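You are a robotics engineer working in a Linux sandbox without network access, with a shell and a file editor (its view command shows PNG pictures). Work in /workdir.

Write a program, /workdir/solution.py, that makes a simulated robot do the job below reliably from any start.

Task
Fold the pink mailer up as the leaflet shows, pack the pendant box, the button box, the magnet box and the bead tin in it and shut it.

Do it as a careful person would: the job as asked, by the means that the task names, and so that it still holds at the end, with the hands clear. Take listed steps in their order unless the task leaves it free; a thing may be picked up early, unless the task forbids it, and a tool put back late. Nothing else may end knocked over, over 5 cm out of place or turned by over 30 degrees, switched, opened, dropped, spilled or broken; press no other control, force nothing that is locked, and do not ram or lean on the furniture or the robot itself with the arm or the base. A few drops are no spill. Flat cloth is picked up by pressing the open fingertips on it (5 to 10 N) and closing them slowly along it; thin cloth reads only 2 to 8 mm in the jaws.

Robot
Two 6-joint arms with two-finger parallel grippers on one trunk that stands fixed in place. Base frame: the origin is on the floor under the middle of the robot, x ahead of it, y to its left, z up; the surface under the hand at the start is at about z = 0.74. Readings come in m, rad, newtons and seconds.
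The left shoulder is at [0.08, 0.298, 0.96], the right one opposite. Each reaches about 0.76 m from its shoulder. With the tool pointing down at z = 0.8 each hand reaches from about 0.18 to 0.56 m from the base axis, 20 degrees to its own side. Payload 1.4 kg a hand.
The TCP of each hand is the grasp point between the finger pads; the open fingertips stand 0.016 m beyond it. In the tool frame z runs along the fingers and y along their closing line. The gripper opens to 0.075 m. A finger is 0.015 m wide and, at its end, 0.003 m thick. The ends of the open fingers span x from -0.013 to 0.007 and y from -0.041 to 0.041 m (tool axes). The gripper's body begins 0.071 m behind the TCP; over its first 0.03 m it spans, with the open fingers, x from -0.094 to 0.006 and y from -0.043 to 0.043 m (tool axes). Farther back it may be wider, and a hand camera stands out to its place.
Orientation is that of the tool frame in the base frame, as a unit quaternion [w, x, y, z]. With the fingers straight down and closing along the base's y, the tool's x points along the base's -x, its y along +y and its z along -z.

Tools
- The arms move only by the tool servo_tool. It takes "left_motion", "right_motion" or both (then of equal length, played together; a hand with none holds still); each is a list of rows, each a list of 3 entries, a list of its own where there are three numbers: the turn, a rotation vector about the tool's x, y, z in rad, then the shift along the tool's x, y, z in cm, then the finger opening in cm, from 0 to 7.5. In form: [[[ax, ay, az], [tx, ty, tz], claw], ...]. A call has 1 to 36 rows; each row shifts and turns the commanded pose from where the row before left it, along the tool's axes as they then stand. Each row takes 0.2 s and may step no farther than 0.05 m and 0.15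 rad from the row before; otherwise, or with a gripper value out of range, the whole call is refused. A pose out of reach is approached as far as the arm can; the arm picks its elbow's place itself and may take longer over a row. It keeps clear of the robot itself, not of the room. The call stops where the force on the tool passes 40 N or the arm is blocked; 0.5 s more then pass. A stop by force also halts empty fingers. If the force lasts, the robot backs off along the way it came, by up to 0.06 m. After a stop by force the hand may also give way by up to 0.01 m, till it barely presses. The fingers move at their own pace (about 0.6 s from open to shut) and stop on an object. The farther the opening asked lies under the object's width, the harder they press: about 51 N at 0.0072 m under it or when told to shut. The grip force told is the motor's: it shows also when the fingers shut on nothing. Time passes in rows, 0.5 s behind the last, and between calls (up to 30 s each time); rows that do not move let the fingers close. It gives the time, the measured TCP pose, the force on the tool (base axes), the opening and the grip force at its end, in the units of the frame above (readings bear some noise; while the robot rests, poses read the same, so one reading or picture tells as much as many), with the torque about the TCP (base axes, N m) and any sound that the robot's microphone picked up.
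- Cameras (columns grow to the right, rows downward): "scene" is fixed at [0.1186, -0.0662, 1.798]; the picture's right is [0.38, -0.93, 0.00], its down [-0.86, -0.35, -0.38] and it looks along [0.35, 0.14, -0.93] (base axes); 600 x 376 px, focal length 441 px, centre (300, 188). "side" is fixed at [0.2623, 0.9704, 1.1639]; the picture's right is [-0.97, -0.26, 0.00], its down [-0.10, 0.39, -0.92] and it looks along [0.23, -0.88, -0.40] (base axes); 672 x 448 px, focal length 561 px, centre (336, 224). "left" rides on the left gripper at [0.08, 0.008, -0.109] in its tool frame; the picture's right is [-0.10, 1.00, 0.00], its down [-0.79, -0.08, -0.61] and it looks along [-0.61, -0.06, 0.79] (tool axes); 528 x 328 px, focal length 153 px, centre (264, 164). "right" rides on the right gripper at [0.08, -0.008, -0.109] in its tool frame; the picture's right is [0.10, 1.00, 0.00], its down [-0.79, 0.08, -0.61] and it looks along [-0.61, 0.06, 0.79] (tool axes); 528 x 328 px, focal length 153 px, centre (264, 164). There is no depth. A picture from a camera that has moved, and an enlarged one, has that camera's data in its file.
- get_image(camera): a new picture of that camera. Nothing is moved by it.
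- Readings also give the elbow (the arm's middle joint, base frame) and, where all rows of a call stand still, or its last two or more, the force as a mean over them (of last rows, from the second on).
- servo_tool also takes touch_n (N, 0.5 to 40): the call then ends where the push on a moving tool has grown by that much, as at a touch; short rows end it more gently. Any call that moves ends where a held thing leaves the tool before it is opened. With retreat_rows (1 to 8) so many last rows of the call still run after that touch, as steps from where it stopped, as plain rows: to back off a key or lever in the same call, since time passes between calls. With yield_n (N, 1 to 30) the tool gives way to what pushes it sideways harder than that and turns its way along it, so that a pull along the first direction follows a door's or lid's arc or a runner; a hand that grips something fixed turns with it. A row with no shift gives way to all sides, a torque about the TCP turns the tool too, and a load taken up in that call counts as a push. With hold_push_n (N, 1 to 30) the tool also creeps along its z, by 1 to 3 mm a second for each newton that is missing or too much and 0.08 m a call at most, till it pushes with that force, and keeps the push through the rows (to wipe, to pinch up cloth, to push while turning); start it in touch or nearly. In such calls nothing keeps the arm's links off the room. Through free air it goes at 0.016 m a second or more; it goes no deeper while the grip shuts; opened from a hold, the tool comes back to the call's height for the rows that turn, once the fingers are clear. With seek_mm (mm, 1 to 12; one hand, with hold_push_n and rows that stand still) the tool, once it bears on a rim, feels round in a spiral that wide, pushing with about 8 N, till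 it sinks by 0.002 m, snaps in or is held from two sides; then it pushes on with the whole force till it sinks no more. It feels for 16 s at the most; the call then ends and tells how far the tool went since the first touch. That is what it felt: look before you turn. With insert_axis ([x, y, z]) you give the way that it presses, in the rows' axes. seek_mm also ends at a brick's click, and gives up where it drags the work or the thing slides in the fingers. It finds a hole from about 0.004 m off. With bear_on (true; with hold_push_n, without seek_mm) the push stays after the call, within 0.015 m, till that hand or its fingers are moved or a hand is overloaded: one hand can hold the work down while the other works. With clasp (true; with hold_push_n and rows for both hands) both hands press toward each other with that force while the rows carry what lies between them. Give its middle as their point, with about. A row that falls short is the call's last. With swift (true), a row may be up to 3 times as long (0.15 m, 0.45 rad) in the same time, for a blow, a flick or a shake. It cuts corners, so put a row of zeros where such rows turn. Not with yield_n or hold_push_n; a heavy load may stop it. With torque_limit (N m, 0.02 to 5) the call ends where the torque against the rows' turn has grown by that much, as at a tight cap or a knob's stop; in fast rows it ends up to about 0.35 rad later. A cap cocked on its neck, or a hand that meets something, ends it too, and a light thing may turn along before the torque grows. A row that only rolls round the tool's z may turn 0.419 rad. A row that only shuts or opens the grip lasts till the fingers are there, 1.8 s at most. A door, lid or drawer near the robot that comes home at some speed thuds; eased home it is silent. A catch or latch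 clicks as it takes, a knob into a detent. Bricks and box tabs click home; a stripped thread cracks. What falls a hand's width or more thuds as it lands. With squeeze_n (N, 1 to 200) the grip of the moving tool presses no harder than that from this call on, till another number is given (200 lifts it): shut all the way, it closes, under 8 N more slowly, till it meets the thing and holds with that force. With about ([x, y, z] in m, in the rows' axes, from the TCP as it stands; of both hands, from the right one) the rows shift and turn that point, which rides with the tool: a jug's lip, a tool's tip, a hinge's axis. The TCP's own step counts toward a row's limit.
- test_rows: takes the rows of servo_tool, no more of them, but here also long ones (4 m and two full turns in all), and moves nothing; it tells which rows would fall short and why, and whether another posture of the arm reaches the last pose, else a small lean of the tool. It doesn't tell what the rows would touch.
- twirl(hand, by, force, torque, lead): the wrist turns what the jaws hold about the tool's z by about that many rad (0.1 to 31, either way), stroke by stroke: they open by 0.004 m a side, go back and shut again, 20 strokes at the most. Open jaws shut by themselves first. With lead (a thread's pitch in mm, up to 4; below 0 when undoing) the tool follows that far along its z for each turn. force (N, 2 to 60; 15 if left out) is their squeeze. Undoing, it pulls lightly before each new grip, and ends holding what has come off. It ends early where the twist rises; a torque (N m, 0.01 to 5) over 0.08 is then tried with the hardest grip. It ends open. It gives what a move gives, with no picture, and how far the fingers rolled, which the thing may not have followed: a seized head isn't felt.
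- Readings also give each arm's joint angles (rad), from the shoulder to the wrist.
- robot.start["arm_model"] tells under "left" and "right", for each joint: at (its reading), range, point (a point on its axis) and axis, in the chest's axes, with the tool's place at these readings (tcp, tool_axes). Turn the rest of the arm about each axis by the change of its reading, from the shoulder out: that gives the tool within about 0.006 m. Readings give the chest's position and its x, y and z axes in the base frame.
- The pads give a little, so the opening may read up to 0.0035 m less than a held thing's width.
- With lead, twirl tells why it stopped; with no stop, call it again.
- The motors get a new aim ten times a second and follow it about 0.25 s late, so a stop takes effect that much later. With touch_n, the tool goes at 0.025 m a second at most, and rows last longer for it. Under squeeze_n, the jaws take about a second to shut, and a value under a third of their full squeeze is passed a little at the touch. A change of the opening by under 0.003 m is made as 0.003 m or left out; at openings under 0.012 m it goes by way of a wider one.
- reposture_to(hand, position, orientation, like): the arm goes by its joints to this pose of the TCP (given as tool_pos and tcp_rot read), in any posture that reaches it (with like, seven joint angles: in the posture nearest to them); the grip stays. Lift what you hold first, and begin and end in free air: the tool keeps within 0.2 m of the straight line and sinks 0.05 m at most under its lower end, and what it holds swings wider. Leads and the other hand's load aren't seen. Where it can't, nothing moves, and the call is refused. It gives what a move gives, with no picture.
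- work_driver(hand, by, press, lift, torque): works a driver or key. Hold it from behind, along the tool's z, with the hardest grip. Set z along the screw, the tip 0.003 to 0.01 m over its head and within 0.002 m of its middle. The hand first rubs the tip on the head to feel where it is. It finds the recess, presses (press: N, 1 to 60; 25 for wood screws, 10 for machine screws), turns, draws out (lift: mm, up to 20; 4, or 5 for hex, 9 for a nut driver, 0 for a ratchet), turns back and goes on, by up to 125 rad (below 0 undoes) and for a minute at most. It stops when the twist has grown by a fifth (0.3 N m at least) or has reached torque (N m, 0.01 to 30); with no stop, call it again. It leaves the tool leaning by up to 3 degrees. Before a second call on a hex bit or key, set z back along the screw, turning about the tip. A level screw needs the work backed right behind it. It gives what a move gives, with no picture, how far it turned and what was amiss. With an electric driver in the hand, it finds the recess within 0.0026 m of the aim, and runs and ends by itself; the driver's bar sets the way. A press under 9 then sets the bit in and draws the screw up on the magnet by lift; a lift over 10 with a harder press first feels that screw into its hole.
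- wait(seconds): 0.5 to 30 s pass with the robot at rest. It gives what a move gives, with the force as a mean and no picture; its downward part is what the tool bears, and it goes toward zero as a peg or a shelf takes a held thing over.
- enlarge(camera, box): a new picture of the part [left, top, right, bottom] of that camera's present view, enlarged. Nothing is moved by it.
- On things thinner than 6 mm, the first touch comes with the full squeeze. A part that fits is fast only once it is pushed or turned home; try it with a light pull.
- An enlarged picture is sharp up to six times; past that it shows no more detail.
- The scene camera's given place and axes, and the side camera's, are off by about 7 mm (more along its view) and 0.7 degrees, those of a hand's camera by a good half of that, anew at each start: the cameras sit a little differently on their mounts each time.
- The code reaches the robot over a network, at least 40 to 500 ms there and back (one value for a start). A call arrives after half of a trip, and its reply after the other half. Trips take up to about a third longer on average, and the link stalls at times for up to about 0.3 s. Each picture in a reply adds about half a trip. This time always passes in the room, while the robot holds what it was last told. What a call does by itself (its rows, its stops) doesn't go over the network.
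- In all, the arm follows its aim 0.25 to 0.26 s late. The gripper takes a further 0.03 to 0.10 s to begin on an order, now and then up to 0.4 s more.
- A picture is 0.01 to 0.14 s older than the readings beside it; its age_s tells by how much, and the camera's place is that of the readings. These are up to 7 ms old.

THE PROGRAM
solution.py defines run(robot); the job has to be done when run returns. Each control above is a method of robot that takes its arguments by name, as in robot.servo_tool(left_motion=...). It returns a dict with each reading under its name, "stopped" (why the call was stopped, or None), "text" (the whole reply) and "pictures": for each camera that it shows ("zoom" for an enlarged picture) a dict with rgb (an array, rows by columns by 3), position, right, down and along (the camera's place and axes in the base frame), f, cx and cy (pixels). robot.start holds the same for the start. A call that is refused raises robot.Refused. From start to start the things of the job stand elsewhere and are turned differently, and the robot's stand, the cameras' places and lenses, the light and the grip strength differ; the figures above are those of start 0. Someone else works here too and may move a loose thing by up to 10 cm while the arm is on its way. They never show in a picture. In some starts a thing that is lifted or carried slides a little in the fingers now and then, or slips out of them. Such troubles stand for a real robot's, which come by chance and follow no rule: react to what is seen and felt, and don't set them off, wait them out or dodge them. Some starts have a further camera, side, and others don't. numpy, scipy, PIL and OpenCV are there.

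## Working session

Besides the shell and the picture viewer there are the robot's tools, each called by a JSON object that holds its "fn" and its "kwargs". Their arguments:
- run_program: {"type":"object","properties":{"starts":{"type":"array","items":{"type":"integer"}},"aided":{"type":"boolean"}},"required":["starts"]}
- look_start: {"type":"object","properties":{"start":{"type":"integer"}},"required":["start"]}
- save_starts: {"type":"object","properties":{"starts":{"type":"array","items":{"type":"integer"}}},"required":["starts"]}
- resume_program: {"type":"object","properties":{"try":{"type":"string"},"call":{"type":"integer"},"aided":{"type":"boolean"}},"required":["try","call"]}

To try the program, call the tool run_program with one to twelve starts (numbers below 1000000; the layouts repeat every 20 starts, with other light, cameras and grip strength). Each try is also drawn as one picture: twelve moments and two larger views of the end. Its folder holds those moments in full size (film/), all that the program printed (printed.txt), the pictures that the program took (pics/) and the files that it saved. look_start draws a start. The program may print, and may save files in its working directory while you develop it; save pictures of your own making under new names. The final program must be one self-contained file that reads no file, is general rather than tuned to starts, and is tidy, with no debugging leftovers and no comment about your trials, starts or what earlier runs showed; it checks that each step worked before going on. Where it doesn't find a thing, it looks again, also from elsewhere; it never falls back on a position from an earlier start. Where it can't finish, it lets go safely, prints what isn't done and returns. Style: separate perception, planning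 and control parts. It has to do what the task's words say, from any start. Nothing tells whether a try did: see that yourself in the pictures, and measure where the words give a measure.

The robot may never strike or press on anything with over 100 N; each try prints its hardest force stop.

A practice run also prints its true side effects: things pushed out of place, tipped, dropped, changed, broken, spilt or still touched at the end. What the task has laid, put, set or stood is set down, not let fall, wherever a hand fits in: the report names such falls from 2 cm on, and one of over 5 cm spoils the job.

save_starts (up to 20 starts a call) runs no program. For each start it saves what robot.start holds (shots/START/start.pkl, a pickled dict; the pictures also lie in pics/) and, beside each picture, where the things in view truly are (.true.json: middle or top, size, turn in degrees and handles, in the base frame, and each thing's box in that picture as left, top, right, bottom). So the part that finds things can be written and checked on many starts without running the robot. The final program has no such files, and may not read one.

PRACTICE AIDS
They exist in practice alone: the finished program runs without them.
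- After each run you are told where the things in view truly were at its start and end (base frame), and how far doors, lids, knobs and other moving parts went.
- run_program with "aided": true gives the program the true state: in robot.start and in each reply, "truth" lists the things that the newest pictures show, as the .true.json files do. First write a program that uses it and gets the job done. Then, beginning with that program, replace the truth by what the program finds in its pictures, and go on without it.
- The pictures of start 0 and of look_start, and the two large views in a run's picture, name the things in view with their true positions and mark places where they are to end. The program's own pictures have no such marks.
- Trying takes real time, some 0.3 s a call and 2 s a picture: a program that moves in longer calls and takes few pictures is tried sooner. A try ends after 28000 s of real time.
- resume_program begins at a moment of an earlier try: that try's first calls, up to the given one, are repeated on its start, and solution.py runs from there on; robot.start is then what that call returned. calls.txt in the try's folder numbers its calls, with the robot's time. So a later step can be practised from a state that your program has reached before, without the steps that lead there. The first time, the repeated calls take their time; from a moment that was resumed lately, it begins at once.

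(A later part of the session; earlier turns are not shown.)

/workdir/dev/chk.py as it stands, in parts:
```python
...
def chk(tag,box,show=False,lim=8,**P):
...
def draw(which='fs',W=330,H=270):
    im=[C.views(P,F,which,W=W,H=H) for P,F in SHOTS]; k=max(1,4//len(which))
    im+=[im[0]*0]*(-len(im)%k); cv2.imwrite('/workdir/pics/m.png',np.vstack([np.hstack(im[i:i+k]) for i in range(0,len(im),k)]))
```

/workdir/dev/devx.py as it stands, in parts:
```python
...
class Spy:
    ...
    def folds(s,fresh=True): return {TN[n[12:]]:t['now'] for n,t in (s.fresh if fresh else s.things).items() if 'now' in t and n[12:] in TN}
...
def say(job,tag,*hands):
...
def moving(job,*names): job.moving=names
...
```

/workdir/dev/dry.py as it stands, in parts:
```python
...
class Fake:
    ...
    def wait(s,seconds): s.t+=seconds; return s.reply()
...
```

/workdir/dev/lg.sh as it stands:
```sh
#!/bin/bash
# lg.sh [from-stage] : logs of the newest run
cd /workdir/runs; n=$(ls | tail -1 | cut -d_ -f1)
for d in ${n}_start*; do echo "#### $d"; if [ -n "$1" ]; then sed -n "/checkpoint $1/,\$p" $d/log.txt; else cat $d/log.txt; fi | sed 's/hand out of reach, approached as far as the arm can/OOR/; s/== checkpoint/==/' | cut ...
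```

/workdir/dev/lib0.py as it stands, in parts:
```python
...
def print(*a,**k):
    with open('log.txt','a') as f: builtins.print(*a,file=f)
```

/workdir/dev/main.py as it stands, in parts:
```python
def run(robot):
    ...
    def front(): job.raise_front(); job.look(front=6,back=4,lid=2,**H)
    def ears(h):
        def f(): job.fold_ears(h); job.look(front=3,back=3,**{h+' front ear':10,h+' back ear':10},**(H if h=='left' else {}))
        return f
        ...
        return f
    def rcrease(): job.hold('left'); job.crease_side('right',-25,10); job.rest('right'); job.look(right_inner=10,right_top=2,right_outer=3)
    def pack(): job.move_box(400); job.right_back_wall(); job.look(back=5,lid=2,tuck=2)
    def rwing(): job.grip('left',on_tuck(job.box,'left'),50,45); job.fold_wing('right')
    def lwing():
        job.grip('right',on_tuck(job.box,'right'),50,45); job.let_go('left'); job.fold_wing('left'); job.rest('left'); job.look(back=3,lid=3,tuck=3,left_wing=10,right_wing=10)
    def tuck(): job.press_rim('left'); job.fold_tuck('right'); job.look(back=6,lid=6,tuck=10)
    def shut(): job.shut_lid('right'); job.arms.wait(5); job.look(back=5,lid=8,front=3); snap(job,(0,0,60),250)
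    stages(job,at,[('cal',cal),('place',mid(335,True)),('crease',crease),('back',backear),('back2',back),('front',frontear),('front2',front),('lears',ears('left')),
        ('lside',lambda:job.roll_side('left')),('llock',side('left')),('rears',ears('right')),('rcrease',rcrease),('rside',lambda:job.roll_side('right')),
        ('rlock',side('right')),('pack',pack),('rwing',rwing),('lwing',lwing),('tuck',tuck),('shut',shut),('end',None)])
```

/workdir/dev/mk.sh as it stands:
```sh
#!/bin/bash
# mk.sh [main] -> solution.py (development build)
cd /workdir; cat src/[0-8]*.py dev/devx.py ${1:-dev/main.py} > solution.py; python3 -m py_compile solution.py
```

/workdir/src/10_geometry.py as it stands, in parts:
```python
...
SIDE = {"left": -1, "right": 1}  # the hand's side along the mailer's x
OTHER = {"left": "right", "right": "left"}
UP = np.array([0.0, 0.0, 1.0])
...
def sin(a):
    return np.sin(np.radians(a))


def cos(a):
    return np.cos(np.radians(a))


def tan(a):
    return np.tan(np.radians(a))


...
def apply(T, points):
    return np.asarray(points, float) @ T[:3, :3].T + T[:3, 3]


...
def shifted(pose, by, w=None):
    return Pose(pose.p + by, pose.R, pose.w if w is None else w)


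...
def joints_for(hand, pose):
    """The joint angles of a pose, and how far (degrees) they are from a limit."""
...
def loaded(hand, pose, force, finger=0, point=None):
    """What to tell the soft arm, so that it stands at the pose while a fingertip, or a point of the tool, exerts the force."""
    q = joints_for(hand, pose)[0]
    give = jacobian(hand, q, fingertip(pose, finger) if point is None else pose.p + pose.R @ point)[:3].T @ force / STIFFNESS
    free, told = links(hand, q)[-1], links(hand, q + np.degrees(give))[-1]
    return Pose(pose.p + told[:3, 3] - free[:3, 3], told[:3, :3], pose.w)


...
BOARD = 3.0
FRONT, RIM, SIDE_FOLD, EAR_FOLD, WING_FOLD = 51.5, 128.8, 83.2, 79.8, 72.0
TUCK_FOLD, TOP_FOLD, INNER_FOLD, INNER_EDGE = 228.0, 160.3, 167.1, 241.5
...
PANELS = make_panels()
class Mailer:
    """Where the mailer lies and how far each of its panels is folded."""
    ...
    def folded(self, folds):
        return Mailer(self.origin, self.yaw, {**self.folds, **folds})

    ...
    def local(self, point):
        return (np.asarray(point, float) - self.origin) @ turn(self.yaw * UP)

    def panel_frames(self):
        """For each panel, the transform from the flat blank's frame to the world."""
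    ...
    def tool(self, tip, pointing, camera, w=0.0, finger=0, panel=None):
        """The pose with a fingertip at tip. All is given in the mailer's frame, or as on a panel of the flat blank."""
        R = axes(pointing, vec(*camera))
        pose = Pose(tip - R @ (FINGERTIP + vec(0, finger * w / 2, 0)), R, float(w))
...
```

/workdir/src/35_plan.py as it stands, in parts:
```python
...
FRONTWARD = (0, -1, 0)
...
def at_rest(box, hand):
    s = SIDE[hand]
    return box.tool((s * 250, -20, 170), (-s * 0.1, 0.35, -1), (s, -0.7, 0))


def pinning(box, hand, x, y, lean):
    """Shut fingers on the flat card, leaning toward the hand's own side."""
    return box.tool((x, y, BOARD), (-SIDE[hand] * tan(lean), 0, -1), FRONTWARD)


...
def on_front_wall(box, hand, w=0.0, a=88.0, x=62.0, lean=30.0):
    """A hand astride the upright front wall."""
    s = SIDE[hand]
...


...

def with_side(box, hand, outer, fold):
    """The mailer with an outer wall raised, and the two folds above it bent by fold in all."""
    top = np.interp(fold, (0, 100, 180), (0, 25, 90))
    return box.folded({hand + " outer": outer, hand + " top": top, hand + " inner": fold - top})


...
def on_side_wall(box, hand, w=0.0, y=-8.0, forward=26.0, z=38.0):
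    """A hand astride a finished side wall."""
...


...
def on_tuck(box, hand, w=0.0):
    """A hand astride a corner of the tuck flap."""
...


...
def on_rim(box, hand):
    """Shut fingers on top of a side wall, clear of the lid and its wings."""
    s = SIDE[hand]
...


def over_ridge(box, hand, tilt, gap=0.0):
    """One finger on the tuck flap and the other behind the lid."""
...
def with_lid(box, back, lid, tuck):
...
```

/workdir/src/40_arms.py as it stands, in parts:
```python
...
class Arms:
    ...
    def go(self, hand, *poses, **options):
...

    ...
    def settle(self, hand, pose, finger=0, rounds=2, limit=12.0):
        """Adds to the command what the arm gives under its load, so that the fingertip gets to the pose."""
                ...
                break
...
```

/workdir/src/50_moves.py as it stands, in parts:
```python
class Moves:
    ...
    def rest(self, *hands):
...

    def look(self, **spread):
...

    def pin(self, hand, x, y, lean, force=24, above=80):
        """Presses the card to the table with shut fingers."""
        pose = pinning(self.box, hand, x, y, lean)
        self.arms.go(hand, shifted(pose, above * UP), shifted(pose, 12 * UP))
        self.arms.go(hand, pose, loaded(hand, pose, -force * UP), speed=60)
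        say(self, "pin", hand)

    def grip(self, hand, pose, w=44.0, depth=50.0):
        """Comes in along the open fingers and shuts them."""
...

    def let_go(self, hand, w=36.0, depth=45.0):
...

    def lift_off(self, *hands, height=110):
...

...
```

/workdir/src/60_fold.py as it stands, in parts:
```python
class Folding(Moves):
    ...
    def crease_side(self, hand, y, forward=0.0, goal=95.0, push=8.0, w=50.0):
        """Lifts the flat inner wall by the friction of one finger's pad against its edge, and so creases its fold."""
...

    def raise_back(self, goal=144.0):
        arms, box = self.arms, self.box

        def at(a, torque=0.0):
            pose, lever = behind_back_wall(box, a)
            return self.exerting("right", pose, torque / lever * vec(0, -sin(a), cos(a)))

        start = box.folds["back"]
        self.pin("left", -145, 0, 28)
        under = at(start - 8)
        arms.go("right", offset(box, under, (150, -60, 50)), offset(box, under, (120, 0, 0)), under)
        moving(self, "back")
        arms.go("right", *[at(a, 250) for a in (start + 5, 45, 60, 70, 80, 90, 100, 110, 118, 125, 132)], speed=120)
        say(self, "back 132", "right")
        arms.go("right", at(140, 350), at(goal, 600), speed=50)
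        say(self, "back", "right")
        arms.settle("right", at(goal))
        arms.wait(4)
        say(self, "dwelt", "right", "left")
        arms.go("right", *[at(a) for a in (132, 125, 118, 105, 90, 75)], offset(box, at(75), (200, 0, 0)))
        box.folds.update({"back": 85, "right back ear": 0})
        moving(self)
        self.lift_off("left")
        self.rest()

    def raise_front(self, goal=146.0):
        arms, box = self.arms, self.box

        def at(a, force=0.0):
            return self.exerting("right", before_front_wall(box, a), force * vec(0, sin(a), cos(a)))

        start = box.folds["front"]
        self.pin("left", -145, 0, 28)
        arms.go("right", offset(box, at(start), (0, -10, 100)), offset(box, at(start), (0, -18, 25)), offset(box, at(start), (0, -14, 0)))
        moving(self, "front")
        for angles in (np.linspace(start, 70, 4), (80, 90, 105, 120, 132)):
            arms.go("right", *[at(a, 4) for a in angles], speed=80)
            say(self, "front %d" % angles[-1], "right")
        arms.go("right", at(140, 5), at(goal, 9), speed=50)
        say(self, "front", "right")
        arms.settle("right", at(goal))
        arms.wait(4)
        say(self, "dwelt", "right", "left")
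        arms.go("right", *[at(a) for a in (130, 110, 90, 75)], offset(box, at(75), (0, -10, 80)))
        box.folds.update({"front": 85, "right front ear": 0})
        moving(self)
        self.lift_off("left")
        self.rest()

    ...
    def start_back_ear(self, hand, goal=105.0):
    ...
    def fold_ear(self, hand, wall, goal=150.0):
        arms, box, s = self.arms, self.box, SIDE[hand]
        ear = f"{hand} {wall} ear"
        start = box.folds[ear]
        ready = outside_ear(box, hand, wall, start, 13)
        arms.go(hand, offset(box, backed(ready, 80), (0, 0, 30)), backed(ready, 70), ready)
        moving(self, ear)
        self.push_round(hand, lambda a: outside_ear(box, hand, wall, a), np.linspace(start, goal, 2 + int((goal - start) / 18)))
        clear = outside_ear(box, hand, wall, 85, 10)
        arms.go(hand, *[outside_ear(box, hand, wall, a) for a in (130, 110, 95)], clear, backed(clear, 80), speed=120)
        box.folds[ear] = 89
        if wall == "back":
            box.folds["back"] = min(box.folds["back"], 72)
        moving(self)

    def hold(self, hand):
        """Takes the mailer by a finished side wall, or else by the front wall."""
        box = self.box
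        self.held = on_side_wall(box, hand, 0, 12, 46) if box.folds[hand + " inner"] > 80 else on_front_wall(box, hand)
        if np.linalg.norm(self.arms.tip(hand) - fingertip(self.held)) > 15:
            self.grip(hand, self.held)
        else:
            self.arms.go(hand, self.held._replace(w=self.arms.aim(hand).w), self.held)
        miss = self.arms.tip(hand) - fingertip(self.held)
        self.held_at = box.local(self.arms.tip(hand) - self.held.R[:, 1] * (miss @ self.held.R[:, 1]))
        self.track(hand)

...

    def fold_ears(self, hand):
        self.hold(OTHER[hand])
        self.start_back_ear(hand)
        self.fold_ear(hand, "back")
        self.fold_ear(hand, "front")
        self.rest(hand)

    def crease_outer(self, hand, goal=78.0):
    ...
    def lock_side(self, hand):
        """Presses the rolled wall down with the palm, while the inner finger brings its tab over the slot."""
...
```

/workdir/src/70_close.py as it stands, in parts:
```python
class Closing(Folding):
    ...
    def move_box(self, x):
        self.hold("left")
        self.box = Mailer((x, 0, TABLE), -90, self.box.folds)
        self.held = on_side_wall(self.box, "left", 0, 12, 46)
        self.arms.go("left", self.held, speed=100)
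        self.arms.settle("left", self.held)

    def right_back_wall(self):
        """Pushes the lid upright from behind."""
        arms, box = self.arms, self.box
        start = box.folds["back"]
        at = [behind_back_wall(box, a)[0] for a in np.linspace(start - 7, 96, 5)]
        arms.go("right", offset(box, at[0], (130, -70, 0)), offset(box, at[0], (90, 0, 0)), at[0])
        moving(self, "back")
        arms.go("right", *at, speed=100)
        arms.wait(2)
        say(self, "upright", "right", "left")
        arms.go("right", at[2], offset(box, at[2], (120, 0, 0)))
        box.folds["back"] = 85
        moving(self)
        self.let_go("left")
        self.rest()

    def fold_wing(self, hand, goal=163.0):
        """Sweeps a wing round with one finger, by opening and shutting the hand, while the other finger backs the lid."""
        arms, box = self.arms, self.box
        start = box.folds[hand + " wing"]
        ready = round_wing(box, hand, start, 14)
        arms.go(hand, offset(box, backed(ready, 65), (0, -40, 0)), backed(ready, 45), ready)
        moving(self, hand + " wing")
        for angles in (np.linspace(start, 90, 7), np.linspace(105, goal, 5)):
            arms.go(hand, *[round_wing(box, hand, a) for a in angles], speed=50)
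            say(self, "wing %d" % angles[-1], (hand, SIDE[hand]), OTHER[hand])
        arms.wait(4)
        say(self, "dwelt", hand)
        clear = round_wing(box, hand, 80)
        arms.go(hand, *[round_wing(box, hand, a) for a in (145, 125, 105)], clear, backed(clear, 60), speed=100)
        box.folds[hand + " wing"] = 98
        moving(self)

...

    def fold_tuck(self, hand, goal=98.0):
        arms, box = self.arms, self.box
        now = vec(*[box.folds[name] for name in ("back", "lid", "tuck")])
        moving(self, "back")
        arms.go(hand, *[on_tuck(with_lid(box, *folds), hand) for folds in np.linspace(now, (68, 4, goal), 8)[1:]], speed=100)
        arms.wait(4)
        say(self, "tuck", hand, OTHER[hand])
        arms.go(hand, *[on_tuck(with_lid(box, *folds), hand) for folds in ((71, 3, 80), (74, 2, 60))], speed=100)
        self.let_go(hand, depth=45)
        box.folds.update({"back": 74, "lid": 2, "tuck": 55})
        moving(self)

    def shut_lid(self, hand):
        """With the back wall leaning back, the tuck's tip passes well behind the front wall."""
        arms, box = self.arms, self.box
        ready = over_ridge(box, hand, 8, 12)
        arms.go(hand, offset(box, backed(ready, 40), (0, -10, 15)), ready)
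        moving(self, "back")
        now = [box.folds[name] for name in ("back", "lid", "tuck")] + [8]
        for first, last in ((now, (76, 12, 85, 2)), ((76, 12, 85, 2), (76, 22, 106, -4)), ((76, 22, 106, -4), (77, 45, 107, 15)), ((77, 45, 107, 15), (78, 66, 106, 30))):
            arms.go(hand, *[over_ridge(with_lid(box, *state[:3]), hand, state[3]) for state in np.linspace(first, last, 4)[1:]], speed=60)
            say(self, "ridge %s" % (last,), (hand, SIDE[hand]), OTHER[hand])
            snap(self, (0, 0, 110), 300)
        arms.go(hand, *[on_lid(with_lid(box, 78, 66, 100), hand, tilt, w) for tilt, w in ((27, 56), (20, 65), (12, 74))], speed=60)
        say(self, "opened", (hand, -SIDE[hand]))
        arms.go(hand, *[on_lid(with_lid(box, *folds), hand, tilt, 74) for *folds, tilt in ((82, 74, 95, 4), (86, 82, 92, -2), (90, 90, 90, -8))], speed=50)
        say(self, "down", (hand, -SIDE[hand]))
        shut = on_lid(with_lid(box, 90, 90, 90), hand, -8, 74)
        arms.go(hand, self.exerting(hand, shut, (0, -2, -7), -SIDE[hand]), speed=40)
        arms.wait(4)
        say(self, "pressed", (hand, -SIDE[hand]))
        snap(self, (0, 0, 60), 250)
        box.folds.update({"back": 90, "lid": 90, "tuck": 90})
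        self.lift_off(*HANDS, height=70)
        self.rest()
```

```bash
cd /workdir
python3 - <<'E'
s=open('src/35_plan.py').read()
s=s.replace('''    return box.tool((x, y, BOARD), (-SIDE[hand] * tan(lean), 0, -1), FRONTWARD)
''','''    s = SIDE[hand]
    return box.tool((x, y, BOARD), (-s * tan(lean), 0, -1), (s, 0, 0) if box.folds["front"] > 60 else FRONTWARD)
''')
s=s.replace('''def with_side(''','''def on_back_ear(box, hand, angle):
    """A hand astride a folded back ear, with the back wall at this angle."""
    s, ear = SIDE[hand], hand + " back ear"
    tip = (s * (EAR_FOLD + 33), FRONT + 50, BOARD / 2)
    return box.folded({"back": angle, ear: 90}).tool(tip, (-s * sin(38), -cos(38), 0), (s, 0, 0), panel=ear)


def with_side(''',1)
open('src/35_plan.py','w').write(s)
s=open('src/60_fold.py').read()
s=s.replace('''        """Takes the mailer by a finished side wall, or else by the front wall."""
        box = self.box
        self.held = on_side_wall(box, hand, 0, 12, 46) if box.folds[hand + " inner"] > 80 else on_front_wall(box, hand)
''','''        """Takes the mailer by the ears or the finished wall on the hand's side, or else by the front wall."""
        box = self.box
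        self.held = on_side_wall(box, hand, 0, 12, 42, 31) if box.folds[hand + " front ear"] > 60 else on_front_wall(box, hand)
''')
s=s.replace('''        if wall == "back":
            box.folds["back"] = min(box.folds["back"], 72)
''','')
s=s.replace('''    def fold_ears(self, hand):
        self.hold(OTHER[hand])
        self.start_back_ear(hand)
        self.fold_ear(hand, "back")
        self.fold_ear(hand, "front")
        self.rest(hand)
''','''    def right_back_wall(self, hand, goal=92.0):
        """Turns the back wall upright by a folded ear."""
        arms, box = self.arms, self.box
        start = box.folds["back"]
        self.grip(hand, on_back_ear(box, hand, start))
        moving(self, "back")
        arms.go(hand, *[on_back_ear(box, hand, a) for a in np.linspace(start, goal, 4)[1:]], speed=60)
        arms.settle(hand, on_back_ear(box, hand, goal))
        arms.wait(1.5)
        say(self, "upright", hand, OTHER[hand])
        self.let_go(hand)
        box.folds.update({"back": 86, hand + " back ear": 88})
        moving(self)
''')
s=s.replace("def raise_back(self, goal=144.0)","def raise_back(self, goal=147.0)").replace("def raise_front(self, goal=146.0)","def raise_front(self, goal=149.0)")
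open('src/60_fold.py','w').write(s)
s=open('src/70_close.py').read()
a=s.index("    def right_back_wall"); b=s.index("    def fold_wing")
s=s[:a]+s[b:]
s=s.replace("on_side_wall(self.box, \"left\", 0, 12, 46)","on_side_wall(self.box, \"left\", 0, 12, 42, 31)")
open('src/70_close.py','w').write(s)
s=open('dev/main.py').read()
a=s.index("    def ears(h)"); b=s.index("    def rwing")
s=s[:a]+'''    def rcrease():
        job.pin('left',-10,-6,22); job.crease_side('right',-20,8); job.lift_off('left'); job.rest(); job.look(right_inner=12,right_top=3,right_outer=3,back=3,front=3)
    def rears():
        job.hold('left'); job.start_back_ear('right'); job.fold_ear('right','back'); job.rest('right'); job.box.folds['back']=72; job.look(back=10,right_back_ear=10)
        job.right_back_wall('right'); job.fold_ear('right','front'); job.hold('right'); job.let_go('left'); job.rest('left'); job.look(back=5,front=3)
    def lears():
        job.start_back_ear('left'); job.fold_ear('left','back'); job.fold_ear('left','front'); job.rest('left'); job.look(front=5,back=5,left_front_ear=10,left_back_ear=10)
    def side(h):
        def f():
            job.lock_side(h)
            if h=='left': job.hold(h); job.let_go('right'); job.rest('right')
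            else: job.let_go(h,depth=55); job.rest(h)
            job.look(front=3,back=8)
        return f
    def pack(): job.move_box(400); job.let_go('left'); job.rest(); job.look(back=5,lid=2,tuck=2)
'''+s[b:]
s=s.replace("""('lears',ears('left')),""","""('rcrease',rcrease),('rears',rears),('lears',lears),""").replace("""('rears',ears('right')),('rcrease',rcrease),('rside'""","""('rside'""")
open('dev/main.py','w').write(s)
E
dev/mk.sh; timeout 900 python3 dev/dry.py 0.36e3 0 -90 rcrease,rears,lears,lside,llock,rside,rlock 2>&1 | cut -c1-220 | tail -50
```

```text
== rcrease t165
  !pin:919 l TF -11 j4@9/9
  !pin:920 l FW 2 tool@2/5; l L -5 j4@4/5
== rears t188
  !grip:926 l FW -6 f-@1/1; l LFE -5 f-@1/1
  !push_round:1084 r RLW 4 tool@9/9
  !fold_ear:1107 r RBE -1 f-@18/18
  !push_round:1084 r RFE 4 tool@6/8
  !grip:925 r L 3 f+@12/12
  !push_round:1084 r FW 3 f+@11/11
  !push_round:1086 r TF 2 j4@1/1
  !grip:926 r RFE -2 f-@1/1
== lears t253
  !start_back_ear:1094 r RFE -2 f-@2/15; r RBE -3 f-@2/15
  !push_round:1084 l LLW 4 tool@9/9
  !fold_ear:1107 l LBE -1 f+@18/18
  !push_round:1084 l LFE 3 tool@6/8
  !push_round:1084 l FW 3 f-@11/11
  !push_round:1086 l TF 2 j4@1/1
== lside t294
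  !hold:1122 r RFE -2 f-@2/2; r RBE -3 f-@2/2
  !grip:926 l LIW -2 f+@1/1
  !against_hold:1134 r RFE -7 f-@14/14
  !against_hold:1134 l LFE 4 f+@8/9; l LBE -1 f+@8/9; l LLW 3 f+@8/9
  !against_hold:1134 l TF 3 f-@2/7; l LBE -4 f+@7/7; l L 3 f-@7/7; l LFE -3 f+@7/7
== llock t321
  !lock_side:1197 l LFE 4 f+@2/2; l LBE 4 f+@2/2; l LOW 1 f+@2/2; l LIW 1 f-@2/2; r RFE -2 f-@2/2; r RBE -3 f-@2/2
  !lock_side:1200 l LFE -5 f-@5/5; l LBE -4 f-@5/5; l LOW -4 tool@4/5; l LWT -2 tool@2/5; l LIW -8 f-@5/5; l FW 3 tool@5/5
  !lock_side:1200 l FW -1 tool@2/2; l LFE -8 f-@2/2
  !lock_side:1202 l L 5 f-@4/4; l LLW 5 f+@4/4
== rside t337
  !hold:1122 l LFE -2 f+@2/2; l LBE -2 f+@2/2; l LOW -5 f+@2/2; l LIW -5 f-@2/2
  !grip:926 r RIW -2 f-@1/1
  !against_hold:1134 l LFE -7 f+@14/14; l LOW -9 f+@14/14
  !against_hold:1134 l LIW -9 f+@8/9; r RFE 4 f-@8/9; r RBE -1 f-@8/9; r RLW 3 f-@8/9
  !against_hold:1134 r TF 3 f+@2/7; r RBE -5 f-@7/7; r L 3 f+@7/7; r RFE -4 f-@7/7
== rlock t364
  !lock_side:1197 l LFE -2 f+@2/2; l LBE -2 f+@2/2; l LOW -4 f+@2/2; l LIW -6 f-@2/2; r RFE 4 f-@2/2; r RBE 3 f-@2/2; r ROW 1 f-@2/2; r RIW 1 f+@2/2
  !lock_side:1200 r RFE -5 f+@5/5; r RBE -3 f+@5/5; r ROW -4 tool@4/5; r RWT -2 tool@2/5; r RIW -8 f+@5/5; r FW 3 tool@5/5
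  !lock_side:1200 r FW -1 tool@2/2; r RFE -8 f+@2/2
  !lock_side:1202 r L 5 f+@4/4; r RLW 5 f-@4/4
time 472
```

```bash
cd /workdir; cat > /tmp/t.py <<'E'
import sys; sys.path[:0]=['/workdir/dev']
from chk import *
box=Mailer((445,0,740),-90,{'front':87,'back':88,'left inner':30})
for tip,lean,fw,cam in (((-20,10),20,32,FRONTWARD),((-20,12),10,32,FRONTWARD),((-30,10),30,20,(-1,0,0)),((-30,10),30,25,(-1,-.3,0)),((-30,5),20,22,(-1,0,0))):
    p=box.tool((*tip,3),(tan(lean),tan(fw),-1),cam)
    chk((tip,lean,fw,cam),box,left=p,lim=14); chk('  up',box,left=shifted(p,80*UP),lim=14); chk('  ld',box,left=loaded('left',p,-24*UP),lim=0)
E
python3 /tmp/t.py | cut -c1-200
```

```text
((-20, 10), 20, 32, (0, -1, 0)) |l flow-0 B:f+=-1 L:f+=0 LLW:f+=0 FW:tool=7 L:tool=8 TF:j4=17 LFE:tool=7 LLW:tool=8
  up |l L:f+=4 TF:f+=2 LLW:f+=7 L:tool=17 TF:tool=11 LLW:tool=21
  ld |l flow-39 B:f+=-6 FW:f-=-12 LFE:f+=-12 LOW:f+=-1 FW:tool=-11 LFE:tool=-10
((-20, 12), 10, 32, (0, -1, 0)) |l flow-0 B:f-=-2 L:f+=0 FW:tool=8 L:tool=9 TF:j4=18 LFE:tool=9 LLW:tool=9
  up |l TF:f+=3 TF:tool=12
  ld |l flow-33 B:f+=-6 FW:f+=-12 LFE:f+=-6 FW:tool=-9 LFE:tool=-9
((-30, 10), 30, 20, (-1, 0, 0)) |l flow-0 B:f-=-2 FW:tool=-9 LFE:tool=-3
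  up |l
  ld |l flow-37 B:f+=-7 FW:f+=-7 LFE:f+=-6 LOW:f+=-6 FW:tool=-9 LFE:tool=-9
((-30, 10), 30, 25, (-1, -0.3, 0)) |l flow-0 B:f-=-1 FW:f-=2 FW:tool=-9 LFE:tool=5
  up |l
  ld |l flow-38 B:f+=-7 FW:f-=-10 LFE:f+=-11 LOW:f+=-7 FW:tool=-9 LFE:tool=-9
((-30, 5), 20, 22, (-1, 0, 0)) |l flow0 B:f-=-1 FW:f-=0 FW:tool=-9 LFE:tool=14
  up |l
  ld |l flow-32 B:f+=-5 FW:f+=-11 LFE:f+=-5 FW:tool=-9 LFE:tool=-8
```

```bash
cd /workdir; python3 - <<'E'
s=open('src/35_plan.py').read()
s=s.replace('''    s = SIDE[hand]
    return box.tool((x, y, BOARD), (-s * tan(lean), 0, -1), (s, 0, 0) if box.folds["front"] > 60 else FRONTWARD)
''','''    return box.tool((x, y, BOARD), (-SIDE[hand] * tan(lean), tan(forward), -1), FRONTWARD)
''').replace("def pinning(box, hand, x, y, lean):","def pinning(box, hand, x, y, lean, forward):")
open('src/35_plan.py','w').write(s)
s=open('src/50_moves.py').read()
s=s.replace("def pin(self, hand, x, y, lean, force=24, above=80):","def pin(self, hand, x, y, lean, forward=0, force=24, above=80):").replace("pinning(self.box, hand, x, y, lean)","pinning(self.box, hand, x, y, lean, forward)")
open('src/50_moves.py','w').write(s)
s=open('dev/main.py').read()
s=s.replace("job.pin('left',-10,-6,22)","job.pin('left',-15,-12,18,20)").replace("('front2',front),('rcrease',rcrease),","('rcrease',rcrease),('front2',front),")
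open('dev/main.py','w').write(s)
E
dev/mk.sh; timeout 900 python3 dev/dry.py 0.36e3 0 -90 rcrease,front2 2>&1 | cut -c1-220 | tail -50; ls runs/029_start16/ck*
```

```text
== rcrease t141
  !pin:919 l FW -2 f-@6/6
== front2 t164
  !pin:918 l LLW 4 tool@10/11
  !pin:919 l LIW -3 f+@4/4
time 473
runs/029_start16/ck_021_place_t21.90.pkl
runs/029_start16/ck_031_crease_t33.70.pkl
runs/029_start16/ck_045_back_t60.00.pkl
runs/029_start16/ck_064_mid_t99.50.pkl
runs/029_start16/ck_074_front_t114.10.pkl
runs/029_start16/ck_094_end_t147.80.pkl
```

```bash
cd /workdir; cat > /tmp/t.py <<'E'
import sys; sys.path[:0]=['/workdir/dev']
from chk import *
F={**{n:90 for n in PANELS if n!='base'},'front':86,'left wing':93,'right wing':93}
for X in (375,400):
  box=Mailer((X,0,740),-90,F)
  for f in ((85,0,0),(85,0,50),(85,0,98),(85,0,108),(84,-8,105),(84,10,105)):
    b=with_lid(box,*f); chk((X,f),b,right=on_tuck(b,'right'),left=on_rim(b,'left'))
box=Mailer((390,0,740),-90,F)
for st in ((85,2,58,8),(85,10,85,2),(84,16,106,-2),(84,40,108,15),(83,55,108,26),(83,62,108,30)):
    b=with_lid(box,*st[:3]); p=over_ridge(b,'right',st[3]); tip=b.local(apply(b.panel_frames()['tuck'],(0,301,0)))
    chk((st,round(p.w),tip[1:].round()),b,right=p,left=on_rim(b,'left'),show=True)
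draw('s')
E
python3 /tmp/t.py | sed 's/|l LFE.*LIW:f-=[-0-9]*/|l/' | cut -c1-200
```

```text
(375, (85, 0, 0)) |r TF:f-=-2 |l LOW:f+=0 LWT:f+=-1 LIW:f+=1
(375, (85, 0, 50)) |r TF:f-=-2 |l LOW:f+=0 LWT:f+=-1 LIW:f+=1
(375, (85, 0, 98)) |r IK-19(J4) STAND55 TF:f+=-2 RLW:f+=3 |l LOW:f+=0 LWT:f+=-1 LIW:f+=1
(375, (85, 0, 108)) |r IK-31(J4) STAND60 TF:f-=-2 RLW:f+=-5 |l LOW:f+=0 LWT:f+=-1 LIW:f+=1
(375, (84, -8, 105)) |r IK-14(J4) TF:f-=-2 RLW:f+=-2 |l LOW:f+=0 LWT:f+=-1 LIW:f+=1
(375, (84, 10, 105)) |r IK-40(J4) STAND50 TF:f+=-2 RLW:f+=-2 |l LOW:f+=0 LWT:f+=-1 LIW:f+=1
(400, (85, 0, 0)) |r TF:f-=-2 |l LOW:f+=0 LWT:f+=-1 LIW:f+=1
(400, (85, 0, 50)) |r TF:f-=-2 |l LOW:f+=0 LWT:f+=-1 LIW:f+=1
(400, (85, 0, 98)) |r IK-14(J4) TF:f-=-2 RLW:f+=3 |l LOW:f+=0 LWT:f+=-1 LIW:f+=1
(400, (85, 0, 108)) |r IK-26(J4) TF:f+=-2 RLW:f+=-5 |l LOW:f+=0 LWT:f+=-1 LIW:f+=1
(400, (84, -8, 105)) |r IK-9(J4) TF:f-=-2 RLW:f+=-2 |l LOW:f+=0 LWT:f+=-1 LIW:f+=1
(400, (84, 10, 105)) |r IK-34(J4) TF:f-=-2 RLW:f+=-2 |l LOW:f+=0 LWT:f+=-1 LIW:f+=1
((85, 2, 58, 8), 41, array([  4., 221.])) |r TF:f+=-2 |l LOW:f+=0 LWT:f+=-1 LIW:f+=1
((85, 10, 85, 2), 48, array([-23., 179.])) |r L:f-=1 TF:f+=-1 |l LOW:f+=0 LWT:f+=-1 LIW:f+=1
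((84, 16, 106, -2), 48, array([-24., 145.])) |r L:f-=1 TF:f+=-1 |l LOW:f+=0 LWT:f+=-1 LIW:f+=1
((84, 40, 108, 15), 50, array([-42., 104.])) |r L:f-=1 TF:f+=-1 |l LOW:f+=0 LWT:f+=-1 LIW:f+=1
((83, 55, 108, 26), 51, array([-44.,  79.])) |r L:f-=1 TF:f+=-1 |l LOW:f+=0 LWT:f+=-1 LIW:f+=1
((83, 62, 108, 30), 52, array([-43.,  66.])) |r L:f-=0 TF:f+=-1 |l LOW:f+=0 LWT:f+=-1 LIW:f+=1
```

View /workdir/pics/m.png

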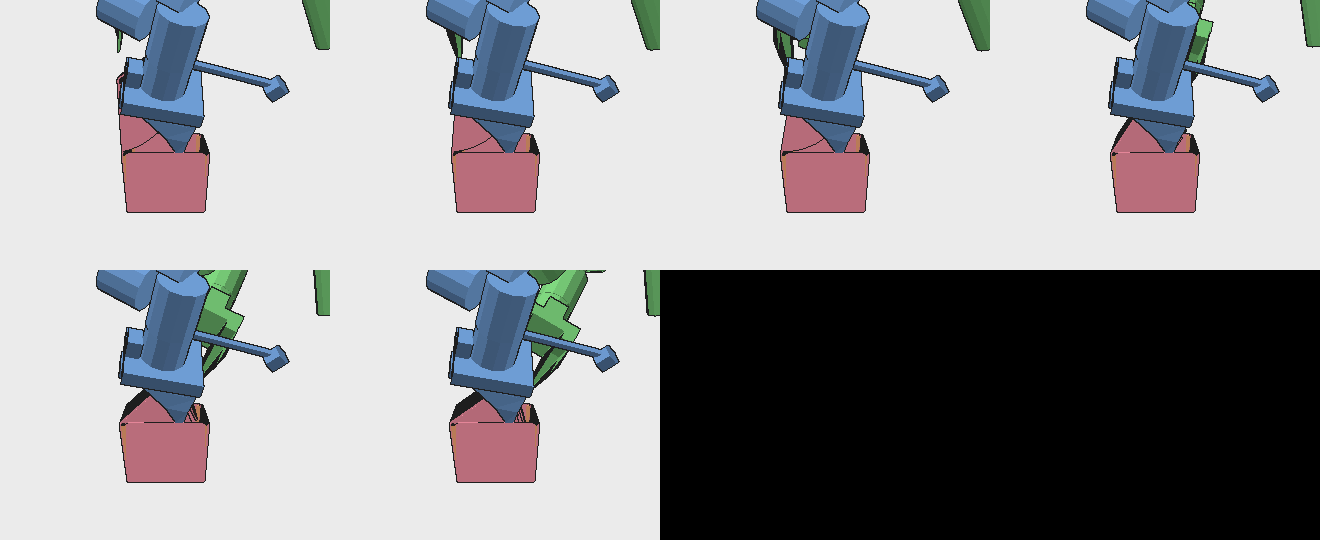

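```bash
cd /workdir; cat > /tmp/t.py <<'E'
import sys; sys.path[:0]=['/workdir/dev']
from chk import *
F={**{n:90 for n in PANELS if n!='base'},'front':86,'left wing':93,'right wing':93}
def ot(box,hand,sk,x=40):
    s=SIDE[hand]; return box.tool((s*x,TUCK_FOLD+42,1.5),(-s*cos(sk),-sin(sk),0),(0,-1,0),0,panel='tuck')
for X in (380,410):
  box=Mailer((X,0,740),-90,F)
  for sk in (0,20,35,50):
    print(X,sk,[(round(joints_for('right',ot(with_lid(box,*f),'right',sk))[1])) for f in ((85,0,0),(84,-10,0),(84,-10,50),(83,-16,100),(84,-8,100),(85,0,100))])
box=Mailer((400,0,740),-90,F)
for sk in (35,45):
  for f in ((85,0,0),(84,-8,100)):
    b=with_lid(box,*f); chk((sk,f),b,right=ot(b,'right',sk)._replace(w=40))
E
python3 /tmp/t.py | cut -c1-200
```

```text
380 0 [9, 8, 10, 4, -1, -6]
380 20 [22, 19, 31, 9, -6, -21]
380 35 [36, 13, 50, 10, -8, -27]
380 50 [21, -12, 55, 15, -6, -27]
410 0 [8, 8, 9, 9, 4, -1]
410 20 [21, 18, 30, 13, -1, -15]
410 35 [28, -4, 49, 14, -3, -21]
410 50 [11, -19, 54, 18, -2, -22]
(35, (85, 0, 0)) |r
(35, (84, -8, 100)) |r IK-5(J4) RLW:f+=-7
(45, (85, 0, 0)) |r
(45, (84, -8, 100)) |r IK-4(J4) STAND50 RLW:f+=-7
```

```bash
cd /workdir; python3 - <<'E'
s=open('src/70_close.py').read()
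s=s.replace("goal=98.0","goal=101.0").replace("(68, 4, goal)","(83, -15, goal)").replace("((71, 3, 80), (74, 2, 60))","((84, -8, 80), (85, -2, 62))").replace('{"back": 74, "lid": 2, "tuck": 55}','{"back": 85, "lid": -2, "tuck": 57}')
s=s.replace("((now, (76, 12, 85, 2)), ((76, 12, 85, 2), (76, 22, 106, -4)), ((76, 22, 106, -4), (77, 45, 107, 15)), ((77, 45, 107, 15), (78, 66, 106, 30)))",
 "((now, (85, 6, 85, 2)), ((85, 6, 85, 2), (84, 14, 107, -2)), ((84, 14, 107, -2), (84, 40, 109, 15)), ((84, 40, 109, 15), (84, 63, 108, 30)))")
s=s.replace("with_lid(box, 78, 66, 100)","with_lid(box, 84, 63, 102)").replace("((82, 74, 95, 4), (86, 82, 92, -2), (90, 90, 90, -8))","((86, 72, 97, 4), (88, 81, 93, -2), (90, 90, 90, -8))")
open('src/70_close.py','w').write(s)
s=open('dev/main.py').read()
s=s.replace("move_box(400)","move_box(415)")
open('dev/main.py','w').write(s)
E
dev/mk.sh; timeout 900 python3 dev/dry.py 0.36e3 0 -90 rwing,lwing,tuck,shut 2>&1 | cut -c1-220 | tail -50
```

```text
== rwing t386
  !grip:925 l TF -2 f-@1/1
  !fold_wing:1227 r L 1 f-@11/11
  !fold_wing:1227 r TF 1 f-@4/8
== lwing t405
  !grip:924 l TF -2 f-@2/8
  !grip:925 r TF -2 f-@1/1
  !fold_wing:1227 l L 1 f+@11/11
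== tuck t428
  !press_rim:1238 r TF -2 f-@2/11
  !press_rim:1240 l LFE 1 f-@2/4; l LOW -1 f-@2/4; l LIW 4 f-@2/4
== shut t445
time 472
```

{"fn": "run_program", "kwargs": {"starts": [16], "aided": true}}

```text
start 16: the program ran to its end; ended at 414 s after 217 calls; force stops 0; side effects: order box right front ear is still touched; order box left front ear is still touched; picture: runs/048_start16/film.png
truly, at the start (base frame, m): pink mailer middle [0.384, 0.004, 0.741], turned -94.0 degrees; pendant box middle [0.564, 0.199, 0.748], turned 64.0 degrees; pink mailer inside top [0.388, 0.003, 0.743], turned -94.0 degrees; button box middle [0.535, 0.317, 0.748], turned 130.0 degrees; magnet box middle [0.49, -0.245, 0.748], turned 169.0 degrees; bead tin middle [0.35, -0.351, 0.748], turned 58.0 degrees; pink mailer left inner wall middle [0.396, 0.208, 0.741], turned to 0.0 degrees (shut 90.0, open 0.0); pink mailer left wall top middle [0.394, 0.167, 0.741], turned to 0.0 degrees (shut 90.0, open 0.0); pink mailer right inner wall middle [0.371, -0.201, 0.741], turned to 0.0 degrees (shut 90.0, open 0.0); pink mailer left front ear middle [0.302, 0.112, 0.741], turned to -0.0 degrees (shut 90.0, open 0.0); pink mailer left outer wall middle [0.391, 0.125, 0.741], turned to -0.0 degrees (shut 90.0, open 0.0); pink mailer right wall top middle [0.374, -0.16, 0.741], turned to 0.0 degrees (shut 90.0, open 0.0)
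truly, at the end (base frame, m): pink mailer middle [0.455, -0.001, 0.742], turned -95.0 degrees; pendant box middle [0.564, 0.199, 0.748], turned 64.0 degrees; pink mailer inside top [0.459, -0.001, 0.744], turned -95.0 degrees; button box middle [0.535, 0.317, 0.748], turned 130.0 degrees; magnet box middle [0.507, -0.247, 0.748], turned 164.0 degrees; bead tin middle [0.35, -0.351, 0.748], turned 58.0 degrees; pink mailer left front ear middle [0.43, 0.092, 0.781], turned to 61.9 degrees (shut 90.0, open 0.0); pink mailer right front ear middle [0.417, -0.075, 0.78], turned to 97.2 degrees (shut 90.0, open 0.0); pink mailer left outer wall middle [0.466, 0.121, 0.744], turned to 0.3 degrees (shut 90.0, open 0.0); pink mailer right back ear middle [0.485, -0.087, 0.783], turned to 82.1 degrees (shut 90.0, open 0.0); pink mailer left back ear middle [0.502, 0.083, 0.784], turned to 68.3 degrees (shut 90.0, open 0.0); pink mailer right outer wall middle [0.444, -0.122, 0.741], turned to 0.6 degrees (shut 90.0, open 0.0); pink mailer left wall top middle [0.469, 0.162, 0.746], turned to 30.0 degrees (shut 90.0, open 0.0); pink mailer front wall middle [0.402, 0.004, 0.78], turned to 86.9 degrees (shut 90.0, open 0.0); pink mailer right wall top middle [0.441, -0.163, 0.744], turned to 35.3 degrees (shut 90.0, open 0.0); pink mailer back wall middle [0.515, -0.006, 0.78], turned to 77.0 degrees (shut 90.0, open 0.0)
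truly, parts that move: pink mailer left inner wall turns from 90 (shut) to 0 (open) degrees: 0 at the start, 0 to 15.9 on the way, 3.2 at the end; pink mailer left wall top turns from 90 (shut) to 0 (open) degrees: 0 at the start, 0 to 63.1 on the way, 30 at the end; pink mailer right inner wall turns from 90 (shut) to 0 (open) degrees: 0 at the start, 0 to 18.1 on the way, 5.7 at the end; pink mailer left front ear turns from 90 (shut) to 0 (open) degrees: -0 at the start, -22.3 to 68.8 on the way, 61.9 at the end; pink mailer left outer wall turns from 90 (shut) to 0 (open) degrees: -0 at the start, -2.4 to 13.4 on the way, 0.3 at the end; pink mailer right wall top turns from 90 (shut) to 0 (open) degrees: 0 at the start, 0 to 69.7 on the way, 35.3 at the end; pink mailer right outer wall turns from 90 (shut) to 0 (open) degrees: -0 at the start, -0.5 to 6.3 on the way, 0.6 at the end; pink mailer right front ear turns from 90 (shut) to 0 (open) degrees: -0 at the start, -23 to 169.7 on the way, 97.2 at the end
```

```bash
cd /workdir; dev/lg.sh back2
```

```text
#### 048_start16
== back2 call 65 t100
67 t107 pin |l -146,0,1 lag -23,3,-19 F -1,0,26 | BW=26
69 t117 back 132 |r -11,0,59 lag 5,3,-9 F 3,-2,5 |box 0,0,2 -0 t1 | BW=136 LID=3 LBE=-2 RBE=2
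70 t119 back |r -11,-9,49 lag 12,-7,-18 F 5,8,13 | BW=143 LBE=-11 RBE=-11
73 t126 dwelt |r -10,-10,43 lag 12,10,-23 F 0,-1,10 |l -146,0,2 lag -24,4,-19 F -1,1,23 | BW=148 LBE=-28 RBE=-28
   see 79 (346,1,-90.2) sc 0.62 miss [ 0.4 -0.4] 0.1 BW=87/86 LBE=0/-12 LT=6/31 LI=24/3 RBE=0/-6
== front call 79 t135
81 t142 gripped |l -208,25,35 lag 0,-1,-2 F 0,-1,0 w2 | LT=28 LBE=-12 RBE=-6
82 t144 carried |l -207,23,35 lag -1,1,-2 F 1,-3,0 w2 |box -1,-3,2 -0 t0 | BW=85
84 t150 astride |l -182,24,160 lag 3,0,2 F -1,0,-2 w2 |r 90,-100,27 lag -3,2,3 F 3,0,2 w50 |box 3,-4,59 -1 t19 | LI=2 RO=5 LO=2
87 t155 ear held |l -207,24,36 lag -1,0,-3 F -1,0,2 w2 |r 92,-98,19 lag 2,0,-3 F 0,0,2 |box -1,-2,2 -0 t0 | RFE=44 LT=30 RO=0 LO=0
89 t163 front creased |l -207,24,35 lag -1,0,-3 F -2,0,2 w2 |r 93,-57,51 lag 2,0,-2 F 0,-1,3 |box -1,-1,3 -0 t1 | LI=4 LO=-2 FW=65
   see 98 (443,1,-89.9) sc 0.74 miss [0.9 0.8] -0.2 FW=36/35 BW=85/85 LBE=0/-12 LT=6/30 LI=24/3 RFE=22/23 RBE=0/-6
== rcrease call 98 t174
100 t181 pin |l -19,-17,-2 lag -33,-33,-24 F -2,0,25 | FW=35 LO=0 LID=1 RFE=23
102 t185 table 0.5 |r 255,-21,1 lag 0,-2,-5 F 0,1,14 w50 | 
103 t187 edge 236.7 |r 237,-22,1 lag -14,1,1 F 6,-1,8 w51 | 
104 t189 lift 30 |r 224,-21,38 lag -16,0,6 F 5,0,0 w51 | RI=14 RT=14 RO=2
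106 t194 creased |r 155,-23,74 lag -4,2,2 F 2,-1,0 w50 | RI=18 RT=70 RO=6
   see 112 (443,2,-89.9) sc 0.74 miss [1.2 1. ] -0.2 FW=36/35 BW=85/84 LBE=0/-12 LT=6/30 LI=24/3 RBE=0/-7 RT=7/36 RI=36/6
== front2 call 112 t200
114 t207 pin |l -146,0,0 lag -24,2,-23 F -1,0,24 | RI=6
116 t212 front 70 |r -49,-70,55 lag 1,8,6 F -3,-1,-2 | FW=68
117 t214 front 132 |r -45,-15,51 lag 2,8,3 F 1,-5,2 |box 1,1,4 -0 t2 | LO=2 FW=127 RFE=9
118 t215 front |r -42,-4,39 lag 3,6,-6 F 2,-13,16 |box 1,2,1 -0 t0 | LO=-0 FW=139 LFE=-5 RFE=-1
121 t222 dwelt |r -43,1,35 lag -1,10,0 F 1,-7,8 |l -145,1,0 lag -25,1,-23 F -2,1,24 |box 1,4,1 +1 t0 | FW=146 LFE=-22 RFE=-23
   see 127 (447,2,-88.9) sc 0.68 miss [1.3 0.7] -0.3 FW=77/86 BW=84/84 LFE=0/-8 LBE=0/-12 LT=6/30 LI=25/3 RBE=0/-7 RT=7/36 RI=36/6
== rears call 127 t229
129 t235 gripped |l -62,-51,45 lag 0,-2,0 F 0,0,0 w2 |box 1,2,2 -0 t0 | LFE=-7 FW=88 BW=83
131 t241 pushed to 105 |r 74,16,19 lag -1,2,3 F 1,2,-2 |box 1,-2,1 -1 t0 | RBE=100 RO=0 RFE=-2 RT=36
133 t245 dwelt |r 77,18,20 lag -1,2,2 F 1,0,-1 |l -62,-54,45 lag 0,-1,0 F 0,0,1 w2 | RBE=98 BW=81
136 t254 pushed to 150 |r 49,34,21 lag -1,4,1 F 1,0,1 | RBE=145 BW=72
138 t260 dwelt |r 51,32,16 lag -1,3,2 F 0,-1,0 |l -63,-53,45 lag 1,-2,0 F 0,0,-1 w2 | RBE=142
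   see 143 (448,2,-89.2) sc 0.73 miss [0.3 0.8] 0.0 FW=77/88 BW=73/72 LFE=0/-6 LBE=0/-12 LT=6/30 LI=25/3 RBE=83/82 RT=7/36 RI=36/6
145 t271 gripped |r 79,34,60 lag 1,1,-1 F -1,1,1 | RBE=90
147 t275 upright |r 80,16,50 lag 0,1,0 F -2,3,0 |l -62,-52,45 lag 1,-2,0 F 0,0,1 w2 | BW=91
151 t285 pushed to 150 |r 53,-33,24 lag -4,-8,-1 F 2,3,2 |box -3,5,1 +0 t0 | RFE=166 RBE=82 BW=83
153 t291 dwelt |r 52,-34,24 lag -3,-8,0 F 2,2,2 |l -64,-50,44 lag 3,-5,0 F -3,-1,2 w2 |box -3,5,1 +0 t0 | RFE=170
156 t299 gripped |r 80,11,31 lag 0,1,0 F -1,0,1 w2 |box -2,4,2 +0 t0 | RFE=85 RBE=85
   see 162 (451,3,-87.8) sc 0.64 miss [ 0.5 -0.5] -0.4 FW=80/87 BW=83/82 LFE=0/-6 LBE=0/-12 LT=6/30 LI=25/3 RT=7/36 RI=36/6
== lears call 162 t304
164 t312 pushed to 105 |l -75,20,19 lag 3,-2,3 F -2,2,-2 |box 4,-3,2 +2 t0 | LBE=91 RFE=89 RBE=88
166 t316 dwelt |l -76,17,19 lag 2,-2,4 F 0,1,-1 |r 83,6,32 lag -2,0,-1 F 0,0,1 |box 4,-3,1 +2 t0 | 
169 t325 pushed to 150 |l -51,38,21 lag 4,0,2 F -1,-2,0 |box 12,9,2 -5 t0 | LBE=119 RFE=94 RBE=95
172 t332 dwelt |l -51,33,18 lag 1,-4,-1 F -1,2,2 |r 84,7,31 lag -3,0,0 F 0,-1,1 |box 12,8,2 -5 t0 | 
175 t340 pushed to 150 |l -51,-39,23 lag 1,-1,0 F 0,1,1 |box 25,18,2 -15 t0 | RFE=102 LFE=-4 RBE=107 LBE=68
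178 t347 dwelt |l -51,-35,23 lag 0,4,0 F -1,-1,0 |r 86,6,30 lag -5,1,1 F 0,0,0 |box 24,20,2 -16 t0 | 
   see 183 (450,5,-89.3) sc 0.05 miss [25.7 20.5] -14.8 FW=80/88 BW=84/84 LFE=89/-4 LBE=90/68 LT=6/30 LI=25/3 RFE=89/103 RBE=88/109 RT=7/36 RI=36/6
== lside call 183 t351
186 t360 gripped |l -206,-12,29 lag -3,0,-1 F 1,1,-1 |box 16,23,2 -14 t0 | 
188 t367 outer creased |l -84,-10,133 lag -2,-1,-1 F -1,-1,0 |r 74,11,31 lag -3,2,1 F 0,0,-1 |box 11,20,3 -13 t1 | 
191 t372 let go |l -168,-24,184 lag -2,-1,2 F -1,0,-1 w36 |box 11,19,3 -12 t1 | 
193 t376 scoop |l -122,-11,39 lag -2,0,0 F -1,1,-1 w62 |r 73,11,32 lag -3,2,0 F 0,1,-1 |box 11,22,3 -14 t1 | 
194 t379 scooped |l -76,2,60 lag 3,3,3 F -3,-2,0 w68 |r 66,15,36 lag -7,0,-1 F 0,2,0 |box 12,35,9 -20 t4 | RFE=108 RBE=82 LFE=8 FW=85 RO=3 BW=80
196 t383 rolled |l -66,29,36 lag -9,-15,-11 F 0,1,4 w16 |r 82,13,33 lag -2,2,-1 F -1,0,2 |box 22,26,1 -17 t0 | LFE=63 RFE=105 RO=0 BW=78
== llock call 196 t383
197 t384 closed |l -70,30,30 lag -10,-17,-12 F 0,2,6 w12 |r 80,11,32 lag -2,3,0 F -1,0,1 |box 19,24,1 -16 t0 | LFE=66
198 t386 press 16 0 |l -72,29,16 lag -19,-35,-22 F -2,1,20 w12 |box 17,23,2 -14 t0 | LFE=69 RFE=103
199 t387 press 16 2.0 |l -73,30,17 lag -19,-35,-23 F -1,2,21 w12 |box 17,23,2 -14 t0 | LFE=67
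200 t388 press 16 4 |l -76,29,17 lag -18,-34,-22 F -1,2,21 w12 |box 17,23,2 -14 t0 | 
201 t390 press 22 0 |l -73,28,15 lag -22,-41,-26 F -2,2,25 w12 |box 17,23,2 -14 t0 | 
203 t392 eased |l -81,15,22 lag 1,-2,0 F 1,2,-3 w16 |box 11,16,2 -8 t0 | LFE=62 RFE=98
204 t394 closed |l -81,15,20 lag 1,-2,-2 F -2,-1,1 w12 |r 80,11,32 lag -3,3,0 F -1,-1,1 |box 10,15,1 -8 t0 | LFE=65
205 t396 press 21 0 |l -82,11,9 lag -13,-23,-20 F -1,-2,28 w12 |box 10,14,2 -8 t0 | LFE=67
206 t397 press 21 3.0 |l -84,12,9 lag -13,-22,-18 F -6,-1,28 w12 |box 10,14,2 -8 t0 | LFE=64
207 t398 press 21 6 |l -87,12,9 lag -11,-21,-18 F -2,-1,28 w12 |box 9,13,2 -7 t0 | 
208 t400 press 27 0 |l -85,11,5 lag -13,-30,-20 F -2,-1,29 w12 |box 9,13,2 -7 t0 | LFE=68
210 t403 eased |l -82,13,20 lag 2,0,2 F -1,-1,-1 w16 |box 9,12,2 -6 t1 | LFE=63 FW=87
211 t404 closed |l -82,14,19 lag 2,-1,-1 F -1,0,1 w12 |r 80,12,32 lag -3,3,0 F 1,0,0 |box 9,14,2 -6 t1 | LFE=66
212 t407 press 25 0 |l -84,10,6 lag -14,-26,-20 F -2,-2,28 w12 |box 10,13,2 -6 t0 | 
213 t408 press 25 4.0 |l -88,9,6 lag -12,-24,-18 F -3,-1,28 w12 |box 10,13,2 -6 t0 | 
214 t409 press 25 8 |l -91,10,7 lag -10,-23,-18 F -3,-2,28 w13 |box 10,13,2 -6 t0 | 
215 t410 press 31 0 |l -86,8,3 lag -16,-32,-21 F -1,0,29 w12 |box 10,13,2 -6 t0 | 
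217 t414 eased |l -82,13,21 lag 2,0,1 F -1,-1,0 w16 |box 10,13,2 -6 t1 | LFE=62
FAILURE Failure('the tab of the left wall did not click home') [('stages', 1388), ('f', 1440), ('lock_side', 1206)]
```

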